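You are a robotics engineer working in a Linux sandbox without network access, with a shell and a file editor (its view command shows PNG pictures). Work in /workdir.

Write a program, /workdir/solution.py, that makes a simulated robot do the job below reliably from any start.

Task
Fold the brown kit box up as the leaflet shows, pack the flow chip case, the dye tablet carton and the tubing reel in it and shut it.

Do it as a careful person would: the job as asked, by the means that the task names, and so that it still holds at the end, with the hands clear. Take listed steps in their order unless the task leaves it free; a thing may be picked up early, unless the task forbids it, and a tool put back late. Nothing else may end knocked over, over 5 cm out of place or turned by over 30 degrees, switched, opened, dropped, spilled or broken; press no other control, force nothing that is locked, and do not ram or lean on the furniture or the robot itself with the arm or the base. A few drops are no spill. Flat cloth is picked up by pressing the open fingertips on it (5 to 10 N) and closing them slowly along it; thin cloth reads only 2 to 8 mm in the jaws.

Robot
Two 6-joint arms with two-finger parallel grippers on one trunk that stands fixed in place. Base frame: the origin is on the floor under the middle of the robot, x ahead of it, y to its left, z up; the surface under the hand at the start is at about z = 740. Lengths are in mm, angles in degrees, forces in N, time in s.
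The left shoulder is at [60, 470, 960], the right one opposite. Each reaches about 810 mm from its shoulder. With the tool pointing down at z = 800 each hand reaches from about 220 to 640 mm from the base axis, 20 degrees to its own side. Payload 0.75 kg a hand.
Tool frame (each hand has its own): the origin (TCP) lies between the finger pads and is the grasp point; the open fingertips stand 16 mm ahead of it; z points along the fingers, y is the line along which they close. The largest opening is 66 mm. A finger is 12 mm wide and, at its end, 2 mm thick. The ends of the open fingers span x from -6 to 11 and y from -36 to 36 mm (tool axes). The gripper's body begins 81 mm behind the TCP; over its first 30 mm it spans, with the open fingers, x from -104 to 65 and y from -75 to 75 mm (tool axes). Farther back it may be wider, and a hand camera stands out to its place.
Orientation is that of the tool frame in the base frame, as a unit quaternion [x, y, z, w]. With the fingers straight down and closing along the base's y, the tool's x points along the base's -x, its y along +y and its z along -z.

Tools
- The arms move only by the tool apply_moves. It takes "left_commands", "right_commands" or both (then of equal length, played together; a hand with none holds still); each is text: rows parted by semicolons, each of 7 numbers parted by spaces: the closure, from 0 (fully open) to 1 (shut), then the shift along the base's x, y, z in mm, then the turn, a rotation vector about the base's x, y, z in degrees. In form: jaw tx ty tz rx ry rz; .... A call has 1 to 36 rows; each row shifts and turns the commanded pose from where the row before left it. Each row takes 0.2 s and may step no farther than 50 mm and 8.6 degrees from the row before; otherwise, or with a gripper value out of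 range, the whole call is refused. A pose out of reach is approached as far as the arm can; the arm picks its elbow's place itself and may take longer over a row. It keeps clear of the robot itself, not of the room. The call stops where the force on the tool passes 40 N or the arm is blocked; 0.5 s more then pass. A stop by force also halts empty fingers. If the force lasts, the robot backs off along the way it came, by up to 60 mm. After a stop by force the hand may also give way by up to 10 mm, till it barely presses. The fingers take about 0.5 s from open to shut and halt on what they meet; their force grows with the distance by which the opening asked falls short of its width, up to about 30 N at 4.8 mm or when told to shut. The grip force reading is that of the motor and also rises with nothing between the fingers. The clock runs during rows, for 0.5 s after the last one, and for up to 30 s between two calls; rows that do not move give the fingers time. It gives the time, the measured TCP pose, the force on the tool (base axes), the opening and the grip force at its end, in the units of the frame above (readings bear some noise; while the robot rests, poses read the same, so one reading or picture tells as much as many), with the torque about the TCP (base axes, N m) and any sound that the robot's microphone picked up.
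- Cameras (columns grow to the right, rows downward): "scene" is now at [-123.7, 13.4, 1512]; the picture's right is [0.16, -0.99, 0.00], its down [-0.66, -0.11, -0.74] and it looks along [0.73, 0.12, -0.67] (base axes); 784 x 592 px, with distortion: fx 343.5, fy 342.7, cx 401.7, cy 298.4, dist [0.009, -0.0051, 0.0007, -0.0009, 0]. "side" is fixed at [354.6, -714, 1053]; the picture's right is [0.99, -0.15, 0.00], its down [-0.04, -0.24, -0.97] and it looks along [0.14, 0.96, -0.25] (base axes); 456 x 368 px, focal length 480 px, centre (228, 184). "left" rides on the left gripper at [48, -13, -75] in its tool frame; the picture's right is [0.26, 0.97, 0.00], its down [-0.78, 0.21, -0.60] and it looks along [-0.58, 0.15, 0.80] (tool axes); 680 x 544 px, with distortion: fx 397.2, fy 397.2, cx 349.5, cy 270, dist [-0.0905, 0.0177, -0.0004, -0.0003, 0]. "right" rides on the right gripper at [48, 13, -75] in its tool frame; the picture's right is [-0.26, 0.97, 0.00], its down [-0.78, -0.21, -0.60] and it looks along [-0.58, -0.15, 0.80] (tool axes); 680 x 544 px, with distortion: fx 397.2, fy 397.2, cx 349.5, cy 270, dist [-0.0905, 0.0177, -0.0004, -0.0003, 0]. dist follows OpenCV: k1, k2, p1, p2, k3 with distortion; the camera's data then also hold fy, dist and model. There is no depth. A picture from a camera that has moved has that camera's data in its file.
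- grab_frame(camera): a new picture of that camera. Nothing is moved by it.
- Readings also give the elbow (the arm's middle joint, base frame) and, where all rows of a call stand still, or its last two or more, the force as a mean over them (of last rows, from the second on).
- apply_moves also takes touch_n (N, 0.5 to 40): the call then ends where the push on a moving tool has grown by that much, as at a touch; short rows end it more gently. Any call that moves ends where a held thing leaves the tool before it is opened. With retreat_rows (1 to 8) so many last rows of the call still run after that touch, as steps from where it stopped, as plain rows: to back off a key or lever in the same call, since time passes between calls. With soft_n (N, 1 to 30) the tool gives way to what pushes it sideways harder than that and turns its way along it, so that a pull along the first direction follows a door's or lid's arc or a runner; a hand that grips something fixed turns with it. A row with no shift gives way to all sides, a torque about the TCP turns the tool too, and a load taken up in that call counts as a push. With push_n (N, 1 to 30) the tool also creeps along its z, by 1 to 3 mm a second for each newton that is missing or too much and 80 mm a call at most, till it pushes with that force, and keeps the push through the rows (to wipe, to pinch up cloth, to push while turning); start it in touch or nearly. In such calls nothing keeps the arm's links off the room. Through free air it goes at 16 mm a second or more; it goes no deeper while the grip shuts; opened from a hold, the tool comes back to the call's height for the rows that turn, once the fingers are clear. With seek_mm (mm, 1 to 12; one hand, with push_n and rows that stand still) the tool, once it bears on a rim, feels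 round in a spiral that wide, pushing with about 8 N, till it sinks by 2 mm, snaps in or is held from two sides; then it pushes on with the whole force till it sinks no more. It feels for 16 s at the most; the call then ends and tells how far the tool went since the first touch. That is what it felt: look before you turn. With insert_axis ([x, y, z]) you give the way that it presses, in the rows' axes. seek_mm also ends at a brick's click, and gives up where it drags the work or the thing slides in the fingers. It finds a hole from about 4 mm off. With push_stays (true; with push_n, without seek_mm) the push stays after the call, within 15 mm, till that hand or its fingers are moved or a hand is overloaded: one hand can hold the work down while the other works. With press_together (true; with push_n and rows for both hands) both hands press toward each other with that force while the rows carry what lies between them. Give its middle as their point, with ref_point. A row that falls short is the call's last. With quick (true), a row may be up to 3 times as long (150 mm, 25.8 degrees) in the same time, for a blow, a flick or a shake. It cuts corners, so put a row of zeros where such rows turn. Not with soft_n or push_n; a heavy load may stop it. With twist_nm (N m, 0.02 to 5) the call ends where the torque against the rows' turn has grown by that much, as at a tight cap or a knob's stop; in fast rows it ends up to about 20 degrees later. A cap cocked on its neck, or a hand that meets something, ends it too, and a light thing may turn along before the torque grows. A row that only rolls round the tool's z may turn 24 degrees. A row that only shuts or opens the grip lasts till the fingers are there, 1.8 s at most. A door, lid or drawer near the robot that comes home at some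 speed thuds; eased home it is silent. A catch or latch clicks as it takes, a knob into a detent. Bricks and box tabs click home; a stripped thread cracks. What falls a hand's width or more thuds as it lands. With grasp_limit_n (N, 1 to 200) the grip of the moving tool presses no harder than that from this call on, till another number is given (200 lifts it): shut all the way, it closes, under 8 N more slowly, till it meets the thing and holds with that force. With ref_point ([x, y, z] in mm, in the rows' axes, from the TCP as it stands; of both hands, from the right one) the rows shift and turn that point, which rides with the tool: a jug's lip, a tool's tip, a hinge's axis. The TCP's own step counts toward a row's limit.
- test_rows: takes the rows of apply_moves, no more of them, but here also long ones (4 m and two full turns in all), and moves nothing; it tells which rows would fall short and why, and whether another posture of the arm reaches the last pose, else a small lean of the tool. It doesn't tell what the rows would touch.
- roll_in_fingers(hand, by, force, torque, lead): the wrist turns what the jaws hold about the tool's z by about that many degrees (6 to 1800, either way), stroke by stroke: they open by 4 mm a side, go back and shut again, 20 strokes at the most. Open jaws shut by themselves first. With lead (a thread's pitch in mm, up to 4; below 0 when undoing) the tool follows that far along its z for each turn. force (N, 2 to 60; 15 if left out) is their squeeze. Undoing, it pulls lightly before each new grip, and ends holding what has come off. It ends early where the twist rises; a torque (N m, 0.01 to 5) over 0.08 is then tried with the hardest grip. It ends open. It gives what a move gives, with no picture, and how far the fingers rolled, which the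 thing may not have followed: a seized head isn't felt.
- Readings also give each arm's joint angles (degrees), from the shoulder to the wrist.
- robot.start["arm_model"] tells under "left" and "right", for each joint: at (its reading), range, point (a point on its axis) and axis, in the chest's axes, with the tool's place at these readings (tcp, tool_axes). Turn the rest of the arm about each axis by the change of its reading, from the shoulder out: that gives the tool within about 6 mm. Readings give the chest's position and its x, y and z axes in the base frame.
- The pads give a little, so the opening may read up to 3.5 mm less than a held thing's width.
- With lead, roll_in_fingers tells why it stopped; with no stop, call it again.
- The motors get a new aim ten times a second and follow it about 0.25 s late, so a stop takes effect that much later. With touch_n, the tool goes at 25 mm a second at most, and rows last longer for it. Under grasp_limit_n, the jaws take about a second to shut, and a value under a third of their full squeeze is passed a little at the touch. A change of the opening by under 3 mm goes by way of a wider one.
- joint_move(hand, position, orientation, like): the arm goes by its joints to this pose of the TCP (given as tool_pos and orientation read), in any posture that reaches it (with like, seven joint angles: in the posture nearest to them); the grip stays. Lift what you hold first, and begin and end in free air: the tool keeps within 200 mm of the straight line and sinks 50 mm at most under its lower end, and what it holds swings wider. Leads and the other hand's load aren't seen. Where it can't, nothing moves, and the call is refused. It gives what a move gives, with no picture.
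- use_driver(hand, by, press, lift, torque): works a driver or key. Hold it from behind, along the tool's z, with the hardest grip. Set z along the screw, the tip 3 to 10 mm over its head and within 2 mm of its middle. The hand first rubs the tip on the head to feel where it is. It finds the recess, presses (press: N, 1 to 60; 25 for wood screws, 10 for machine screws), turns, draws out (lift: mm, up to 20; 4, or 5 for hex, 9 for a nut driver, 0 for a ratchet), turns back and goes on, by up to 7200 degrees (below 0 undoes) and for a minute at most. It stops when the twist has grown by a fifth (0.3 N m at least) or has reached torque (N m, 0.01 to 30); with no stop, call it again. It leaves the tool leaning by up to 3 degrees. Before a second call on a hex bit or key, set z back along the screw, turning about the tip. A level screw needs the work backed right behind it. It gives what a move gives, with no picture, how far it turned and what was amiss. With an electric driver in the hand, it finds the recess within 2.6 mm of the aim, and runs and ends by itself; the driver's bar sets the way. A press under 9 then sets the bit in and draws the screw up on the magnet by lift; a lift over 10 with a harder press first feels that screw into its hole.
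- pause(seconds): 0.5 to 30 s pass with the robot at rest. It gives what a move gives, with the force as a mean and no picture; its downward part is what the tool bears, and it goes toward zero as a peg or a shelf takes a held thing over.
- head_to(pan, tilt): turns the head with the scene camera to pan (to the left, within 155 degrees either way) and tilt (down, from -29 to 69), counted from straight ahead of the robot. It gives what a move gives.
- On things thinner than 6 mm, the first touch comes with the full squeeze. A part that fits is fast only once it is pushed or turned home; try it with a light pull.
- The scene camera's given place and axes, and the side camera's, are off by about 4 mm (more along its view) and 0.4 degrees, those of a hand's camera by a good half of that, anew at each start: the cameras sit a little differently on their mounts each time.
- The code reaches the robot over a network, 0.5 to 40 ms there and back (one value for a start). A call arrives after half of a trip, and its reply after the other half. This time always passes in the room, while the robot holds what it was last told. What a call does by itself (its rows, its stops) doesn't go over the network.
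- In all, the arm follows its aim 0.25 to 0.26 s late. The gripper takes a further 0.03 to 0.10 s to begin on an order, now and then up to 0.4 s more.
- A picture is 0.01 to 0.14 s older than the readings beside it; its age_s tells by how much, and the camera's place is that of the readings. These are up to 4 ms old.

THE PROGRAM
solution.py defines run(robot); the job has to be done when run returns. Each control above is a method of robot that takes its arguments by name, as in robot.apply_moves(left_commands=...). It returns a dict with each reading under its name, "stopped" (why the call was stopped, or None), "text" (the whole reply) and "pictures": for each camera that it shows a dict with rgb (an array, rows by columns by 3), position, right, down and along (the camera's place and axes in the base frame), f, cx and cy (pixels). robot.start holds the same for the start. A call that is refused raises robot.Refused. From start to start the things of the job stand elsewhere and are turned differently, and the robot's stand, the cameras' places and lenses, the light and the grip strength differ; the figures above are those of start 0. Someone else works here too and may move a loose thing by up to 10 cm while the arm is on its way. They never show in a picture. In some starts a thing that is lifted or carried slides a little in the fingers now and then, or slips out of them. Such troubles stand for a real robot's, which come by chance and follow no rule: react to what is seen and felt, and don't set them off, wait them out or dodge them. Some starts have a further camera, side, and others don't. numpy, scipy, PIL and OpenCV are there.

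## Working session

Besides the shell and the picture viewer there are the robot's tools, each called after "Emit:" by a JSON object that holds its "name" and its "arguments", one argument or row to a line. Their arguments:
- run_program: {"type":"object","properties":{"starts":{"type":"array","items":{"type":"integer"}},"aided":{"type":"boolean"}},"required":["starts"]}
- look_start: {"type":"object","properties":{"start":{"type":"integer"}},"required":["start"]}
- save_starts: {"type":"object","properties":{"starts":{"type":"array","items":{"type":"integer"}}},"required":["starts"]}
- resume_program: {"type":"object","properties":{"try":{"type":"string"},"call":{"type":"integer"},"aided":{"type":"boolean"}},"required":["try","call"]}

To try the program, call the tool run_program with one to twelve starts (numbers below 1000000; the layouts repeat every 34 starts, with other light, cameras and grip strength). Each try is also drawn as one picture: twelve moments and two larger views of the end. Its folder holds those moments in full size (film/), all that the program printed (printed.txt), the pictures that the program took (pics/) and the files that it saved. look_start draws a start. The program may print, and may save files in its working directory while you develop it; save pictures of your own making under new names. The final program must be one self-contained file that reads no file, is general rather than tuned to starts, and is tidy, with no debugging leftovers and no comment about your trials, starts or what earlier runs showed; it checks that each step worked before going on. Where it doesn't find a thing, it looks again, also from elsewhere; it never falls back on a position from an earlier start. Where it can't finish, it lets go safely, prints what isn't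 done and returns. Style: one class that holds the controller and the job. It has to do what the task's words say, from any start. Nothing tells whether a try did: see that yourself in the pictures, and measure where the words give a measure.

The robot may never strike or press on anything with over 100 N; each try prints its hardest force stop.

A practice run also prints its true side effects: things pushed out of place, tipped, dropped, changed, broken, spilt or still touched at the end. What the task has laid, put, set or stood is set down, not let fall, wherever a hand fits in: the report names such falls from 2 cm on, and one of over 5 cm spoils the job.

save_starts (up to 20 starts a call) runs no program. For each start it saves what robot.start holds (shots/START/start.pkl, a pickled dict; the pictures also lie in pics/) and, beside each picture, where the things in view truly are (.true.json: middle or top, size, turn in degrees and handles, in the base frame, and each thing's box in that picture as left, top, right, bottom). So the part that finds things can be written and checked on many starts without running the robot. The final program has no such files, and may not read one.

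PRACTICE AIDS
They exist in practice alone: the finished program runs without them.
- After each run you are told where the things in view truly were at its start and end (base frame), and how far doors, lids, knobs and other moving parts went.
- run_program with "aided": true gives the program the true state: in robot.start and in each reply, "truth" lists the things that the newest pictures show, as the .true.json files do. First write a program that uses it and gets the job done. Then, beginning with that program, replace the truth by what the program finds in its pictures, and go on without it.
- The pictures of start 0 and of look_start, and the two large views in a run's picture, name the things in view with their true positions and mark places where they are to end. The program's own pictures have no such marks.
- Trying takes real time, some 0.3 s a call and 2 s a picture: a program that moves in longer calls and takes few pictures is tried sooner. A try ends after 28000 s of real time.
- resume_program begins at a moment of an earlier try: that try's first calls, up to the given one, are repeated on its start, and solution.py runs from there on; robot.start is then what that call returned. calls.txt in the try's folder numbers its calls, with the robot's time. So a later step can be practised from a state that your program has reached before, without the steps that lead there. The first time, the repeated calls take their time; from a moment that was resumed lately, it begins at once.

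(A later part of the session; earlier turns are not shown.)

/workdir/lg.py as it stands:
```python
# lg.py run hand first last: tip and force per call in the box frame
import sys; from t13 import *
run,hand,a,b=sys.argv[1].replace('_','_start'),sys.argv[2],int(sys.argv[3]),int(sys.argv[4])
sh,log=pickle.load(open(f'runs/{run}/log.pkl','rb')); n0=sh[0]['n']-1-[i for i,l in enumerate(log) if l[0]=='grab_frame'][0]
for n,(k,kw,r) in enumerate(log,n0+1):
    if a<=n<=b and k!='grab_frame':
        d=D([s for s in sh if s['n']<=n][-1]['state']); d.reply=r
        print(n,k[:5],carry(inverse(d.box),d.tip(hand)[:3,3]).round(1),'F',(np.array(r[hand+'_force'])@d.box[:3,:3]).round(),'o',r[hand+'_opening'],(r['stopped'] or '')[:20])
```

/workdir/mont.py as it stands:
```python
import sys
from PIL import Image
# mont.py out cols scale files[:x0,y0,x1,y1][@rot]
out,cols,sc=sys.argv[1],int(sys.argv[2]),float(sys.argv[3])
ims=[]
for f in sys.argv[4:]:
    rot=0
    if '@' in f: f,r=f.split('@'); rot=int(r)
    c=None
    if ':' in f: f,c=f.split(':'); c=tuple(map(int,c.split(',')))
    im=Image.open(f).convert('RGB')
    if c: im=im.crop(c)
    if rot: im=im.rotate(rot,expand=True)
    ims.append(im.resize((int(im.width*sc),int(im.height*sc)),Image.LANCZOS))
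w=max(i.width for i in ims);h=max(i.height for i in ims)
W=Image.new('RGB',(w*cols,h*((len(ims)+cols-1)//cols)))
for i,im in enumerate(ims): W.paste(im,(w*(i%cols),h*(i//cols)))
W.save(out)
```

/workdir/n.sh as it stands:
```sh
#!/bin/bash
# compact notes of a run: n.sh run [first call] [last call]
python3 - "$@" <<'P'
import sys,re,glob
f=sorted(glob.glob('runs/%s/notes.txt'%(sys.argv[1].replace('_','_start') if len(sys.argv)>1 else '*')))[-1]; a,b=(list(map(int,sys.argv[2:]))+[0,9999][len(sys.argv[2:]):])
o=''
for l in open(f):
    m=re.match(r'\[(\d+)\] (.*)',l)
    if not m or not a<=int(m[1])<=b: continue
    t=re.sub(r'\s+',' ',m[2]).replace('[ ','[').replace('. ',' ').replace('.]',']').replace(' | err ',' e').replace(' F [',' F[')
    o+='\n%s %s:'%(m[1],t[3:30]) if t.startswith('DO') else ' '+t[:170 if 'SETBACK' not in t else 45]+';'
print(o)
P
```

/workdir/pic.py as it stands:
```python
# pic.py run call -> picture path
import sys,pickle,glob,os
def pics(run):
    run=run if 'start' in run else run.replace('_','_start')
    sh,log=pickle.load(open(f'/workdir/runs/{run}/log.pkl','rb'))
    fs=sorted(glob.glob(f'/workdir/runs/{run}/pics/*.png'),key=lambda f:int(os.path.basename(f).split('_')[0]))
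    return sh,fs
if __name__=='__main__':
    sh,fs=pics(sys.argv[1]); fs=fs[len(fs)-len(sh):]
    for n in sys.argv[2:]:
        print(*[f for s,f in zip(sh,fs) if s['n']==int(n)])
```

```bash
cd /workdir; for s in 14 15 16 17 18 20; do echo "== $s"; ./n.sh 056_$s | grep -E "SETBACK|EXC|END|roll_over|shut" | cut -c1-700; done
```

```text
== 14
394 roll_over: plan left 0.22 [-1 38 20 10]; b89 fear+=100 fear-=102 front=91 inner=25 top=60 e[1 2 0] F[0 0 5] o 50; b101 inner=36 top=58 e[1 2 3] F[1 -1 10] o 50; b113 fear+=90 fear-=90 front=87 inner=47 side-=87 top=73 e[1 -2 -3] F[2 -1 4] o 47; b125 side+=88 top=80 e[1 -1 -1] F[2 -1 4] o 42; b137 inner=53 top=85 e[2 0 -1] F[2 0 3] o 37; b150 inner=60 top=90 e[2 1 -1] F[3 0 3] o 31; squeezed inner=63 side-=90 top=96 e[1 6 6] F[1 1 13] o 20; heard: click, click; rocked front=90 inner=101 top=80 e[0 8 7] F[5 -4 8] o 13; => ; ERR [1 -0 0] bear++9;
793 shut: plan right 0.11 [1 0 0]; ERR [0 3 0]; backup back=90 e[1 0 2] F[3 5 4] o 0; upright bear+=110 bear-=110 box=[433 29 758 -176 13] dye=[462 61 763 6 13] flo=[400 33 767 94 13] inner=98 tub=[459 6 775 -2 13] e[-22 24 -4] F[2 16 4] o 64; ajar back=57 bear+=95 bear-=92 box=[424 102 741 170 0] dye=[460 127 752 -8 0] flo=[393 114 752 80 0] tub=[443 74 752 -16 0] e[2 -4 2] F[0 0 1] o 66; bent e[3 3 1] F[2 -1 1] o 51; entered e[4 4 1] F[0 0 0] o 51; down back=55 e[1 2 0] F[-1 2 -2] o 51; pressed box=[424 105 741 170 0] e[4 -3 -8] F[0 1 1] o 51; => back=47 dye=[460 130 752 -8 0]; ERR [0 2 -0] lid-10 back+8; MOVED; station [390 60] 180.00;
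846 shut: plan right 0.13 [1 0 0]; ERR [1 3 0] back+10; backup back=90 lid=25 e[1 0 2] F[3 6 2] o 0; upright bear+=102 bear-=102 box=[406 78 756 -174 11] dye=[434 116 761 9 11] flo=[372 84 765 97 11] inner=91 top=88 tub=[434 71 770 2 11] e[-18 17 -6] F[-1 12 3] o 65; ajar back=59 bear+=95 bear-=92 box=[398 139 741 175 0] dye=[432 170 752 -3 0] flo=[365 153 752 84 0] tub=[424 126 752 -9 0] e[4 -3 1] F[2 1 0] o 66; bent e[3 4 1] F[1 -1 1] o 50; entered lid=28 e[3 4 1] F[1 -1 1] o 50; down dye=[433 173 752 -3 0] flo=[365 156 752 84 0] tub=[424 129 752 -9 0] e[-2 1 1] F[-2 1 -2] o 50; pressed e[1 -2 -6] F[0 0 0] o 50; => back=47 box=[399 142 741 175 0]; ERR [1 2 0] lid-8; MOVED; station [390 60]
899 shut: plan right 0.14 [1 0 0]; backup back=91 e[0 0 1] F[3 6 2] o 0; upright back=61 box=[395 131 741 179 0] dye=[427 163 752 1 0] flo=[361 141 752 89 0] tub=[422 109 752 -6 0] e[-2 3 -3] F[2 1 0] o 66; ajar box=[395 135 741 179 0] dye=[427 167 752 1 0] flo=[360 145 752 89 0] tub=[421 113 752 -6 0] e[0 1 -1] F[1 1 1] o 66; bent e[3 3 1] F[2 -2 1] o 50; entered box=[395 139 741 179 0] dye=[427 171 752 1 0] flo=[361 149 752 89 0] lid=30 tub=[422 118 752 -6 0] e[4 3 0] F[1 -1 2] o 50; down e[-1 1 0] F[-2 1 -2] o 50; pressed e[2 -2 -6] F[1 0 1] o 50; => back=49 box=[395 142 741 179 0] dye=[427 174 752 1 0] lid=28; MOVED; station [390 60] 180.00;
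950 shut: plan right 0.14 [1 0 0]; backup back=90 e[1 0 3] F[3 7 3] o 0; upright back=61 box=[395 129 741 180 0] dye=[427 164 752 1 0] flo=[360 136 752 90 0] tub=[423 102 752 -5 0] e[-1 3 -6] F[2 2 0] o 66; ajar box=[395 134 741 180 0] dye=[426 169 752 1 0] flo=[360 141 752 90 0] tub=[423 107 752 -5 0] e[-1 1 -1] F[0 0 0] o 66; bent e[3 4 1] F[1 0 1] o 50; entered box=[395 139 741 180 0] dye=[426 173 752 1 0] flo=[360 145 752 90 0] lid=30 tub=[422 112 752 -5 0] e[3 5 1] F[0 0 2] o 50; down e[-1 1 -1] F[-3 1 -1] o 50; pressed e[1 -2 -5] F[0 0 1] o 50; => dye=[426 176 752 1 0]; MOVED; station [390 60] 180.00;
1001 shut: plan right 0.14 [1 0 0]; backup back=90 e[1 1 1] F[3 6 2] o 0; upright back=63 box=[400 128 741 180 0] dye=[434 162 752 4 0] flo=[366 132 752 90 0] lid=30 tub=[429 99 752 -3 0] e[-2 3 -4] F[1 2 0] o 66; ajar box=[400 132 741 180 0] dye=[434 166 752 3 0] flo=[366 136 752 90 0] tub=[428 103 752 -3 0] e[-1 1 -1] F[1 2 1] o 66; bent e[3 4 0] F[2 -2 1] o 50; entered back=60 box=[400 139 741 180 0] dye=[434 172 752 3 0] flo=[366 143 752 90 0] tub=[429 109 752 -3 0] e[4 6 1] F[0 1 1] o 50; down dye=[434 175 752 3 0] tub=[429 112 752 -3 0] e[-1 3 0] F[-1 2 -2] o 50; pressed box=[400 142 741 180 0] flo=[366 146 752 90 0] e[3 -2 -8] F[1 0 1] o 50; => back=49; MOVED; station [390 60] 180.00;
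1041 slide_box: slide left 0.08 [1 0 0]; TRACK True 0.79; => box=[392 63 741 -180 0] dye=[426 95 752 5 0] flo=[358 67 752 90 0] lid=27 tub=[421 34 752 -3 0]; => ; EXC RuntimeError('the lid panel does not stay folded') [('fold', 1591)];
== 15
87 cock_lid 70: plan right 0.08 [1 0 20 0 45]; slipped 20.00; SETBACK a move ended early: stopped in row 6 ; => box=[393 62 742 -178 0];
407 roll_over: plan left 0.20 [-1 38 20 15]; b85 fear+=98 fear-=99 front=91 inner=17 top=62 e[1 1 1] F[1 -1 5] o 50; b98 side-=87 top=74 e[1 1 1] F[1 2 5] o 50; b111 fear+=89 fear-=89 front=85 inner=20 side+=90 side-=90 top=91 e[1 -3 -1] F[2 -2 6] o 48; b124 inner=39 top=87 e[1 -2 -2] F[3 -2 5] o 43; b137 front=88 inner=42 top=95 e[1 -1 -1] F[2 1 3] o 38; b150 inner=49 e[1 1 1] F[3 0 4] o 31; squeezed inner=62 e[0 6 6] F[0 2 13] o 20; rocked front=90 inner=102 top=78 e[-1 7 7] F[2 -2 9] o 13; heard: click, click; rocked e[0 7 5] F[2 -2 5] o 13; => box=[366 63 742 -177 0] inner=99;
806 shut: plan right 0.16 [1 0 0]; backup back=90 bear-=90 e[0 0 2] F[2 4 2] o 0; upright bear+=111 bear-=111 box=[362 69 758 -165 13] dye=[383 103 763 14 13] flo=[329 69 767 -75 13] inner=91 top=88 tub=[395 54 775 162 13] e[-28 24 -4] F[-1 15 3] o 65; ajar back=57 bear+=94 bear-=97 box=[337 137 741 178 0] dye=[367 162 752 -3 0] flo=[304 149 752 -92 0] tub=[360 118 752 142 0] e[2 -5 1] F[-2 -1 -2] o 66; bent e[1 3 2] F[1 -1 1] o 50; entered lid=39 e[2 4 2] F[0 0 1] o 50; down e[-2 1 1] F[-2 2 -1] o 50; pressed e[-1 -3 -6] F[-1 -1 0] o 50; => back=49 lid=36; ERR [1 1 0] flap+8 lid-15 back+12; MOVED; station [390 60] 180.00;
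860 shut: plan right 0.12 [1 0 0]; TRACK True 0.80; backup back=91 lid=33 e[1 -1 2] F[2 5 2] o 0; upright bear+=98 box=[401 78 758 -173 12] dye=[427 114 762 5 12] flo=[366 92 764 -83 12] tub=[426 71 771 151 12] e[-17 17 -5] F[-2 11 2] o 65; ajar back=54 bear+=94 box=[391 142 741 174 0] dye=[424 169 752 -8 0] flo=[359 161 752 -96 0] lid=36 tub=[414 126 752 137 0] e[4 -3 1] F[1 0 1] o 66; bent e[3 5 0] F[2 -2 0] o 51; entered e[3 7 2] F[-1 0 2] o 51; down dye=[424 172 752 -7 0] flo=[359 164 752 -96 0] e[-2 2 1] F[-1 1 -3] o 51; pressed box=[391 145 741 174 0] tub=[414 129 752 138 0] e[2 -1 -7] F[1 1 1] o 51; => back=49; ERR [1 1 0] lid-8; MOVED; station [390 60] 180.00;
914 shut: plan right 0.13 [1 0 0]; backup back=90 lid=33 e[2 -1 1] F[2 4 1] o 0; upright back=62 box=[393 120 741 178 0] dye=[424 152 752 -2 0] flo=[361 141 752 -92 0] lid=42 tub=[418 103 752 142 0] e[-2 3 -3] F[1 2 1] o 66; ajar e[-2 1 0] F[1 3 1] o 66; bent box=[393 123 741 178 0] dye=[424 155 752 -2 0] e[3 5 0] F[2 -1 1] o 51; entered back=68 lid=47 e[3 6 1] F[1 0 0] o 51; down back=71 flo=[360 144 752 -92 0] e[-2 2 0] F[-2 2 -2] o 51; pressed tub=[418 106 752 142 0] e[2 -3 -8] F[1 0 1] o 51; => back=49 box=[392 127 741 178 0] dye=[424 158 752 -3 0] flo=[360 147 752 -93 0] lid=36 tub=[417 109 752 142 0]; MOVED; station [390 60] 180.00;
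966 shut: plan right 0.14 [1 0 0]; backup back=91 lid=33 e[1 0 2] F[3 6 2] o 0; upright bear+=103 bear-=103 box=[401 78 756 -174 11] dye=[428 118 760 7 11] flo=[366 101 762 -84 11] tub=[429 74 769 150 11] e[-17 16 -5] F[-1 12 1] o 64; ajar back=59 bear+=94 bear-=97 box=[391 135 741 174 0] dye=[426 167 752 -6 0] flo=[361 164 752 -97 0] lid=37 tub=[417 124 752 138 0] e[4 -4 1] F[2 1 2] o 66; bent e[5 4 2] F[2 -1 1] o 50; entered lid=40 e[5 6 2] F[1 0 1] o 50; down box=[392 139 741 174 0] dye=[426 171 752 -5 0] flo=[361 167 752 -96 0] tub=[418 127 752 138 0] e[0 2 1] F[-1 2 -3] o 50; pressed e[2 -1 -6] F[-2 0 1] o 50; => back=49 lid=36; MOVED; station [390 60] 180.00;
1022 shut: plan right 0.15 [1 0 0]; backup back=91 lid=33 e[2 -1 2] F[2 5 1] o 0; upright bear+=105 bear-=105 box=[405 75 757 -173 12] dye=[432 118 760 9 12] flo=[368 98 762 -83 12] tub=[433 74 770 152 12] e[-20 17 -4] F[-1 12 3] o 65; ajar back=57 bear+=94 bear-=97 box=[392 137 741 173 0] dye=[429 168 752 -5 0] flo=[362 162 752 -97 0] lid=36 tub=[419 124 752 137 0] e[4 -4 2] F[1 1 2] o 66; bent e[4 4 1] F[2 -2 1] o 50; entered e[4 5 1] F[1 -1 1] o 50; down box=[393 140 741 173 0] dye=[429 172 752 -5 0] flo=[363 165 752 -97 0] tub=[420 128 752 137 0] e[-1 2 0] F[-2 1 -2] o 50; pressed e[0 -2 -7] F[-1 1 1] o 50; => back=49; ERR [0 1 0] lid-9; MOVED; station [390 60] 180.00;
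1064 slide_box: slide left 0.08 [1 0 0]; TRACK True 0.79; => box=[391 63 741 -180 0] dye=[424 97 752 6 0] flo=[358 84 752 -90 0] tub=[420 51 752 142 0]; ERR [1 1 1] flap+8 lid-8; => ; ERR [1 1 1] flap+8 lid-8; EXC RuntimeError('the lid panel does not stay folded') [('fold', 1591)];
== 16
513 raise_front: plan left 0.11 [-1 0 20 0 42]; pried e[0 1 1] F[-2 1 -2] o 42; up e[1 2 2] F[3 -2 0] o 42; => ; ERR [0 -1 -0] bear++8; EXC RuntimeError('the front panel does not stay folded') [('fold', 1591), ('fold_tray', 1651)];
== 17
349 roll_over: plan left 0.18 [-1 38 20 15]; b88 fear+=97 fear-=98 front=90 inner=19 top=65 e[1 1 0] F[0 0 4] o 50; b100 side+=87 side-=87 top=77 e[1 1 0] F[0 1 5] o 50; b113 fear+=90 fear-=89 front=86 side+=90 side-=90 top=92 e[1 -2 -2] F[2 0 5] o 47; b125 inner=34 e[1 -1 -1] F[2 0 4] o 43; b137 inner=46 top=89 e[0 0 0] F[3 1 4] o 37; b150 front=88 inner=54 top=95 e[0 -1 -1] F[2 1 2] o 30; squeezed inner=62 e[0 4 8] F[2 -1 14] o 19; rocked inner=104 top=77 e[-2 7 8] F[4 -3 8] o 13; heard: click, click; rocked inner=99 top=82 e[-2 6 6] F[3 -3 5] o 13; => ;
743 shut: plan right 0.13 [1 0 0]; backup back=90 e[0 1 1] F[3 5 1] o 0; upright bear+=112 bear-=112 box=[373 59 758 -167 13] dye=[396 87 764 12 13] flo=[339 57 768 103 13] inner=91 top=88 tub=[404 43 775 86 13] e[-24 28 -6] F[3 18 3] o 64; ajar back=54 bear+=92 bear-=94 box=[351 134 741 176 0] dye=[381 154 752 -4 0] flo=[311 156 752 83 0] tub=[372 109 752 63 0] e[1 -4 2] F[2 1 1] o 66; bent e[2 3 1] F[1 -2 1] o 51; entered e[3 4 1] F[0 0 1] o 51; down e[-1 1 -1] F[-2 1 -1] o 51; pressed e[2 -3 -8] F[0 0 1] o 51; => back=49; ERR [-0 1 -0] flap+14 lid-8; MOVED; station [390 60] 180.00;
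797 shut: plan right 0.11 [1 0 0]; backup back=90 lid=34 e[1 1 2] F[3 5 2] o 0; upright bear+=112 bear-=112 box=[411 67 758 -176 12] dye=[438 93 764 4 12] flo=[369 86 764 91 12] tub=[435 49 773 71 12] e[-25 24 -6] F[2 18 4] o 64; ajar back=58 bear+=92 bear-=94 box=[398 133 741 170 0] dye=[430 149 752 -10 0] flo=[360 164 752 77 0] lid=37 tub=[416 107 752 57 0] e[3 -2 -1] F[1 2 0] o 66; bent e[3 3 0] F[2 -1 1] o 51; entered lid=41 e[4 3 1] F[1 -1 2] o 51; down dye=[430 152 752 -10 0] tub=[417 110 752 58 0] e[-2 1 1] F[-1 1 -2] o 51; pressed box=[398 136 741 171 0] flo=[360 167 752 77 0] e[2 -3 -6] F[0 0 0] o 51; => back=49 lid=37; ERR [-1 0 -0] flap+8 lid-8; MOVED; station [390 60] 180.00;
851 shut: plan right 0.11 [1 0 0]; backup back=90 lid=33 e[0 1 1] F[4 7 2] o 0; upright bear+=102 bear-=102 box=[402 75 759 -174 13] dye=[428 107 763 5 13] flo=[357 97 763 93 13] tub=[427 64 774 73 13] e[-19 17 -3] F[0 13 2] o 64; ajar back=59 bear+=92 bear-=94 box=[390 133 741 173 0] dye=[423 156 752 -9 0] flo=[352 159 752 81 0] lid=38 tub=[413 112 752 61 0] e[3 -4 2] F[0 0 1] o 66; bent e[4 2 -1] F[2 -1 2] o 50; entered lid=41 e[5 4 0] F[1 -1 1] o 50; down box=[391 137 741 174 0] dye=[423 160 752 -8 0] flo=[352 162 752 82 0] tub=[413 116 752 61 0] e[1 0 -1] F[-2 1 -2] o 50; pressed e[2 -3 -9] F[-1 0 0] o 50; => back=51 lid=37; ERR [0 0 0] flap+9 lid-7; MOVED; station [390 60] 180.00;
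907 shut: plan right 0.12 [1 0 0]; backup back=91 lid=34 e[0 1 1] F[5 9 4] o 0; upright bear+=112 bear-=112 box=[413 68 759 -174 13] dye=[440 100 764 4 13] flo=[370 87 764 94 13] tub=[439 56 774 73 13] e[-29 24 -4] F[1 18 5] o 64; ajar back=56 bear+=92 bear-=94 box=[398 140 741 169 0] dye=[432 163 752 -15 0] flo=[361 172 752 75 0] lid=36 tub=[418 121 752 56 0] e[3 -5 2] F[1 0 0] o 66; bent e[4 4 2] F[1 -1 0] o 50; entered back=54 e[4 6 2] F[0 0 2] o 50; down dye=[432 166 752 -15 0] tub=[419 124 752 57 0] e[-1 3 1] F[-2 1 -2] o 50; pressed e[1 -2 -5] F[-1 -1 0] o 50; => back=51; MOVED; station [390 60] 180.00;
959 shut: plan right 0.11 [1 0 0]; backup back=90 lid=34 e[1 1 2] F[4 8 3] o 0; upright bear+=112 bear-=112 box=[411 66 757 -175 12] dye=[437 101 762 2 12] flo=[367 87 763 92 12] tub=[435 58 771 71 12] e[-26 25 -7] F[0 17 4] o 64; ajar back=56 bear+=92 bear-=94 box=[397 139 741 170 0] dye=[432 165 752 -13 0] flo=[360 170 752 77 0] tub=[418 122 752 56 0] e[3 -5 3] F[0 -1 1] o 66; bent e[5 5 1] F[2 -1 0] o 51; entered lid=36 e[5 6 0] F[0 0 0] o 51; down e[0 2 1] F[-3 1 -2] o 51; pressed e[1 -1 -6] F[0 0 1] o 51; => back=51; ERR [-0 0 0] flap+11 lid-11 back+7; MOVED; station [390 60] 180.00;
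1000 slide_box: slide left 0.08 [-1 0 0]; TRACK True 0.78; => back=47 box=[388 59 741 180 0] dye=[419 89 752 -1 0] flo=[346 83 752 87 0] tub=[412 45 752 66 0]; ERR [-0 1 0] flap+11 lid-11 back+9; => ; ERR [-0 1 0] flap+11 lid-11 back+9; EXC RuntimeError('the lid panel does not stay folded') [('fold', 1591)];
== 18
380 roll_over: plan left 0.23 [-1 38 19 10]; b89 box=[413 49 741 -179 0] fear+=99 fear-=98 front=91 inner=23 top=62 e[0 1 1] F[1 -1 3] o 50; b101 inner=26 side-=86 top=67 e[0 1 2] F[-1 1 6] o 50; b113 fear+=90 fear-=89 front=86 inner=30 side+=89 side-=88 top=85 e[1 -2 -2] F[2 -1 4] o 46; b125 top=94 e[1 -1 -1] F[1 1 3] o 42; b137 inner=35 top=97 e[1 0 1] F[3 0 6] o 36; b150 inner=50 e[1 0 0] F[3 -2 5] o 30; squeezed inner=62 e[0 4 4] F[2 0 10] o 20; heard: click, click; rocked front=90 inner=100 top=80 e[-1 6 7] F[5 -5 7] o 13; => ;
776 shut: plan right 0.11 [1 0 0]; ERR [-4 4 -1] bear-+8; ERR [-3 5 -1] bear-+8; backup back=88 e[1 -1 2] F[2 3 2] o 0; upright back=91 bear+=102 bear-=102 box=[408 52 757 -170 12] dye=[436 78 764 -170 12] flo=[375 55 766 -81 12] inner=89 top=90 tub=[441 27 774 142 12] e[-24 24 -7] F[-2 13; ajar back=57 bear+=91 bear-=93 box=[393 120 741 176 0] dye=[426 138 752 176 0] flo=[362 123 752 -92 0] tub=[419 89 752 129 0] e[3 -5 2] F[1 0 0] o 66; bent e[2 3 2] F[1 -1 1] o 50; entered back=55 lid=36 e[3 4 3] F[0 1 1] o 50; down box=[393 123 741 177 0] dye=[427 141 752 177 0] tub=[421 92 752 130 0] e[-1 1 1] F[-2 1 0] o 50; pressed flo=[362 126 752 -92 0] e[1 -2 -6] F[0 0 1] o 50; => back=49; ERR [-2 
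828 shut: plan right 0.13 [1 0 0]; backup back=90 lid=30 e[1 0 2] F[2 4 2] o 0; upright back=62 box=[390 115 741 179 0] dye=[423 136 752 178 0] flo=[359 114 752 -89 0] lid=38 tub=[420 77 752 134 0] e[-2 3 -5] F[1 2 1] o 66; ajar box=[390 118 741 179 0] dye=[423 139 752 178 0] tub=[420 80 752 134 0] e[-1 2 -3] F[-1 1 0] o 66; bent flo=[359 117 752 -89 0] e[4 4 0] F[2 -1 1] o 50; entered back=64 box=[390 121 741 179 0] dye=[423 142 752 178 0] flo=[359 120 752 -89 0] lid=41 e[4 3 1] F[1 0 1] o 50; down box=[390 124 741 179 0] dye=[423 145 752 178 0] flo=[359 123 752 -89 0] tub=[419 86 752 134 0] e[0 0 0] F[-2 1 -2] o 50; pressed e[1 -3 -6] F[-1 0 1] o 50; => back=49 lid=34; ERR [-1 2 0] flap+17
879 shut: plan right 0.12 [1 0 0]; backup back=90 lid=31 e[1 0 3] F[4 7 2] o 0; upright back=62 box=[391 119 741 177 0] dye=[425 146 752 176 0] flo=[360 122 752 -90 0] lid=37 tub=[421 79 752 133 0] e[-1 3 -5] F[1 2 0] o 66; ajar e[0 2 -2] F[0 0 -2] o 66; bent e[4 4 0] F[2 -3 1] o 50; entered back=64 box=[391 125 741 177 0] dye=[425 151 752 176 0] flo=[360 127 752 -90 0] lid=41 tub=[421 84 752 133 0] e[4 6 1] F[0 0 1] o 50; down e[-1 1 0] F[-2 1 -2] o 50; pressed tub=[421 87 752 133 0] e[0 -2 -6] F[0 0 2] o 50; => back=49 box=[390 128 741 177 0] dye=[425 154 752 175 0] flo=[360 131 752 -91 0] lid=34; ERR [-2 2 -0] lid-8; MOVED; station [390 60] 180.00;
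930 shut: plan right 0.14 [1 0 0]; backup back=90 lid=31 e[1 0 2] F[2 6 3] o 0; upright bear+=97 bear-=97 box=[400 72 757 -174 12] dye=[430 109 761 -176 12] flo=[370 79 766 -81 12] tub=[436 46 775 143 12] e[-19 18 -5] F[-1 12 2] o 65; ajar back=59 bear+=91 bear-=93 box=[391 129 741 174 0] dye=[428 158 752 171 0] flo=[363 137 752 -92 0] lid=35 tub=[422 92 752 131 0] e[4 -3 0] F[2 3 2] o 66; bent e[3 4 0] F[2 0 0] o 50; entered lid=37 tub=[423 95 752 132 0] e[4 5 1] F[2 -1 2] o 50; down box=[392 133 741 175 0] dye=[429 162 752 172 0] flo=[363 141 752 -92 0] e[-1 1 -2] F[-1 0 -2] o 50; pressed e[1 -1 -7] F[1 0 1] o 50; => back=49 lid=34 tub=[423 98 752 132 0]; ERR [-1 2 -0] lid-8; MOVED; statio
984 shut: plan right 0.14 [1 0 0]; backup back=90 lid=30 e[2 0 2] F[4 7 2] o 0; upright back=62 box=[394 118 741 178 0] dye=[429 150 752 177 0] flo=[365 120 752 -88 0] lid=36 tub=[428 75 752 137 0] e[-2 3 -4] F[2 2 0] o 66; ajar box=[394 123 741 178 0] dye=[429 156 752 177 0] flo=[365 125 752 -88 0] tub=[428 80 752 137 0] e[-2 0 1] F[1 2 0] o 66; bent e[3 4 0] F[1 -1 1] o 51; entered flo=[365 128 752 -88 0] lid=40 tub=[428 83 752 137 0] e[4 4 0] F[1 0 1] o 51; down box=[394 129 741 178 0] dye=[429 162 752 177 0] flo=[365 131 752 -88 0] tub=[428 86 752 137 0] e[-1 1 0] F[-1 1 -1] o 51; pressed e[1 -2 -8] F[0 0 1] o 51; => back=49 lid=34; ERR [-1 2 -0] lid-10 back+8; MOVED; station [390 60] 18
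1024 slide_box: slide left 0.08 [1 0 0]; TRACK True 0.80; => box=[393 59 741 179 0] dye=[429 89 752 -177 0] flo=[364 61 752 -86 0] tub=[428 18 752 139 0]; ERR [-1 2 0] flap+8 lid-13 back+10; => ; ERR [-1 2 0] flap+9 lid-13 back+10; EXC RuntimeError('the lid panel does not stay folded') [('fold', 1591)];
== 20
362 roll_over: plan left 0.25 [-1 37 19 14]; b88 fear+=98 fear-=101 front=91 inner=25 top=59 e[0 2 1] F[0 -2 4] o 50; b100 inner=29 side-=85 top=64 e[1 2 2] F[-1 1 6] o 50; b113 fear+=89 fear-=90 front=86 inner=34 side+=88 side-=88 top=82 e[1 -2 -3] F[2 1 4] o 46; b125 top=92 e[1 -1 -1] F[3 -1 4] o 42; b137 inner=38 top=96 e[2 0 -1] F[3 0 4] o 37; b150 inner=48 e[2 1 1] F[5 -1 5] o 31; squeezed inner=62 e[1 6 7] F[-1 2 12] o 20; rocked front=90 inner=102 top=78 e[0 7 8] F[5 -3 9] o 13; heard: click, click; rocked inner=99 top=81 e[0 7 5] F[7 -4 7] o 13; => ;
763 shut: plan right 0.13 [1 0 0]; backup back=90 e[1 0 2] F[1 5 1] o 0; upright bear+=112 bear-=112 box=[419 72 758 -179 13] dye=[448 95 765 -179 13] flo=[387 79 767 -89 13] tub=[447 50 775 -104 13] e[-24 19 -5] F[2 17 4] o 65; ajar back=60 bear+=96 bear-=92 box=[413 133 741 167 0] dye=[445 147 752 167 0] flo=[383 153 752 -103 0] tub=[434 103 752 -117 0] e[3 -4 1] F[1 1 0] o 66; bent e[5 7 0] F[1 -1 1] o 51; entered box=[414 137 741 167 0] dye=[446 151 752 167 0] flo=[384 156 752 -103 0] lid=34 tub=[435 107 752 -117 0] e[5 6 0] F[1 0 1] o 51; down back=57 dye=[447 154 752 168 0] flo=[385 159 752 -103 0] tub=[436 110 752 -117 0] e[-2 2 0] F[-3 1 -2] o 51; pressed box=[414 140 741 167 0] e[0 
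815 shut: plan right 0.07 [1 0 0]; backup back=90 lid=28 e[0 -2 2] F[3 4 3] o 0; upright back=63 box=[391 122 741 179 0] dye=[421 153 752 176 0] flo=[358 133 752 -91 0] lid=34 top=84 tub=[418 89 752 -106 0] e[-1 4 -4] F[1 1 0] o 66; ajar box=[391 126 741 179 0] dye=[421 157 752 176 0] flo=[358 137 752 -91 0] tub=[418 94 752 -105 0] e[-1 1 0] F[2 3 2] o 66; bent e[3 3 2] F[2 -1 1] o 50; entered box=[391 130 741 179 0] dye=[421 162 752 176 0] flo=[358 141 752 -91 0] lid=37 tub=[419 98 752 -105 0] e[4 3 1] F[0 0 2] o 50; down box=[391 134 741 179 0] dye=[421 165 752 177 0] flo=[358 144 752 -91 0] tub=[419 102 752 -105 0] e[-1 2 1] F[-2 1 -2] o 50; pressed e[0 -3 -5] F[0 0 0] o 50; => back=49 li
867 shut: plan right 0.12 [1 0 0]; backup back=90 lid=28 e[1 0 2] F[3 8 3] o 0; upright bear+=112 bear-=112 box=[413 71 759 -176 13] dye=[441 105 763 -178 13] flo=[379 82 767 -86 13] tub=[442 54 775 -101 13] e[-23 22 -4] F[3 18 6] o 65; ajar back=59 bear+=96 bear-=92 box=[403 137 741 168 0] dye=[440 160 752 166 0] flo=[373 161 752 -103 0] inner=94 lid=33 tub=[426 115 752 -119 0] e[2 -4 0] F[1 0 1] o 66; bent e[4 4 1] F[2 -1 1] o 50; entered dye=[440 164 752 167 0] flo=[374 164 752 -103 0] tub=[427 118 752 -118 0] e[4 6 1] F[1 0 2] o 50; down back=57 box=[404 142 741 169 0] e[-2 2 1] F[-2 1 -3] o 50; pressed e[2 -2 -8] F[0 -2 2] o 50; => back=49 flo=[374 167 752 -103 0]; MOVED; station [390 6
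919 shut: plan right 0.11 [1 0 0]; backup back=90 e[2 -1 2] F[2 5 2] o 0; upright back=63 box=[389 122 741 180 0] dye=[420 154 752 178 0] flo=[355 142 752 -92 0] lid=34 tub=[416 103 752 -106 0] e[-2 2 -2] F[1 2 1] o 66; ajar dye=[420 157 752 178 0] flo=[354 145 752 -92 0] e[-1 1 0] F[1 3 2] o 66; bent box=[389 125 741 180 0] tub=[416 106 752 -106 0] e[4 4 -1] F[2 -1 1] o 50; entered box=[389 129 741 180 0] dye=[420 161 752 178 0] flo=[354 150 752 -92 0] lid=37 tub=[416 110 752 -106 0] e[5 5 0] F[1 1 1] o 50; down box=[389 132 741 180 0] dye=[420 164 752 178 0] tub=[416 113 752 -106 0] e[-1 1 -1] F[-3 1 -1] o 50; pressed flo=[354 153 752 -92 0] e[3 -3 -9] F[1 0 1] o 50; => ; MOVED; station [3
971 shut: plan right 0.12 [1 0 0]; backup back=90 e[0 -1 2] F[2 4 3] o 0; upright bear+=112 bear-=112 box=[411 71 759 -176 13] dye=[440 106 762 -176 13] flo=[375 91 764 -87 13] tub=[439 58 773 -102 13] e[-25 22 -4] F[2 18 4] o 64; ajar back=59 bear+=96 bear-=92 box=[399 138 741 169 0] dye=[436 167 752 168 0] flo=[369 170 752 -102 0] tub=[420 124 752 -119 0] e[2 -4 0] F[2 0 1] o 66; bent e[3 6 2] F[1 -1 0] o 50; entered lid=32 e[3 6 2] F[0 0 1] o 50; down box=[399 141 741 170 0] dye=[437 170 752 168 0] e[-1 1 1] F[-2 1 -2] o 50; pressed tub=[421 127 752 -119 0] e[0 -2 -6] F[0 0 0] o 50; => back=49 flo=[370 173 752 -102 0]; MOVED; station [390 60] 180.00;
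1011 slide_box: slide left 0.08 [-1 0 0]; TRACK True 0.74; => back=46 box=[389 63 741 -179 0] dye=[421 95 752 -179 0] flo=[354 87 752 -91 0] lid=30 tub=[413 50 752 -109 0]; => ; EXC RuntimeError('the lid panel does not stay folded') [('fold', 1591)];
```

```bash
cd /workdir; grep -E "backup|upright" runs/056_start17/notes.txt | head -2 | cut -c1-30; python3 lg.py 056_start17 right 754 765 | cut -c1-150;  python3 lg.py 056_start17 left 748 765 | cut -c1-150; grep -E "upright" runs/056_start18/notes.txt | head -2 | cut -c1-30
```

```text
[754] backup back=90 | err [0 
[759] upright bear+=112 bear-=
[791] upright back=91 bear+=10
[843] upright back=62 box=[390Traceback (most recent call last):
  File "/workdir/lg.py", line 4, in <module>
    sh,log=pickle.load(open(f'runs/{run}/log.pkl','rb')); n0=sh[0]['n']-1-[i for i,l in enumerate(log) if l[0]=='grab_frame'][0]
                       ~~~~^^^^^^^^^^^^^^^^^^^^^^^^^^^^
FileNotFoundError: [Errno 2] No such file or directory: 'runs/056_startstart17/log.pkl'
Traceback (most recent call last):
  File "/workdir/lg.py", line 4, in <module>
    sh,log=pickle.load(open(f'runs/{run}/log.pkl','rb')); n0=sh[0]['n']-1-[i for i,l in enumerate(log) if l[0]=='grab_frame'][0]
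                       ~~~~^^^^^^^^^^^^^^^^^^^^^^^^^^^^
FileNotFoundError: [Errno 2] No such file or directory: 'runs/056_startstart17/log.pkl'
```

```bash
cd /workdir && python3 lg.py 056_17 right 750 762 | cut -c1-150;  python3 lg.py 056_17 left 747 760 | cut -c1-150; A=$(python3 pic.py 056_17 754 759); B=$(python3 pic.py 056_18 843); python3 mont.py /tmp/m.png 3 2.6 $(for f in $A $B; do echo $f:290,150,490,350; done)
```

```text
751 apply [  0.1 173.2  14.7] F [1. 1. 2.] o 0.0 
752 apply [ 0.4 85.6 39.7] F [ 2.  4. -0.] o 0.0 
753 apply [ 0.4 79.3 40.2] F [3. 5. 1.] o 0.0 
755 apply [-0.2 79.3 39.6] F [3. 6. 4.] o 0.0 
756 apply [-13.9  88.   45. ] F [ 4. 17. -0.] o 64.1 
757 apply [-21.2  87.   47.6] F [ 6. 22.  5.] o 64.1 
758 pause [-23.8  86.1  47.9] F [ 3. 18.  3.] o 64.1 
760 apply [ 9.  48.9 52.9] F [ 2.  2. -1.] o 65.8 
761 apply [ 8.7 48.9 53. ] F [ 1.  1. -1.] o 65.8 
762 apply [ 2.6 51.2 52.3] F [2. 2. 2.] o 66.1 
748 apply [ -0.  -72.1  58.8] F [ 0. -2. 13.] o 51.0 
751 apply [  1.5 -71.4  58.7] F [ 1. -3. 13.] o 51.0 
752 apply [  1.1 -71.3  58.7] F [ 1. -2. 12.] o 51.0 
753 apply [  1.1 -71.3  58.7] F [ 0. -3. 12.] o 51.0 
755 apply [  1.  -71.3  58.6] F [ 1. -2. 13.] o 51.0 
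756 apply [ -7.9 -80.   57.9] F [  4. -17.  20.] o 51.0 
757 apply [-12.3 -81.9  57.9] F [ -0. -14.  19.] o 51.0 
758 pause [-13.3 -82.7  57.8] F [  2. -15.  19.] o 51.0 
760 apply [  1.8 -87.3  73.4] F [-1.  1. -3.] o 51.0 
```

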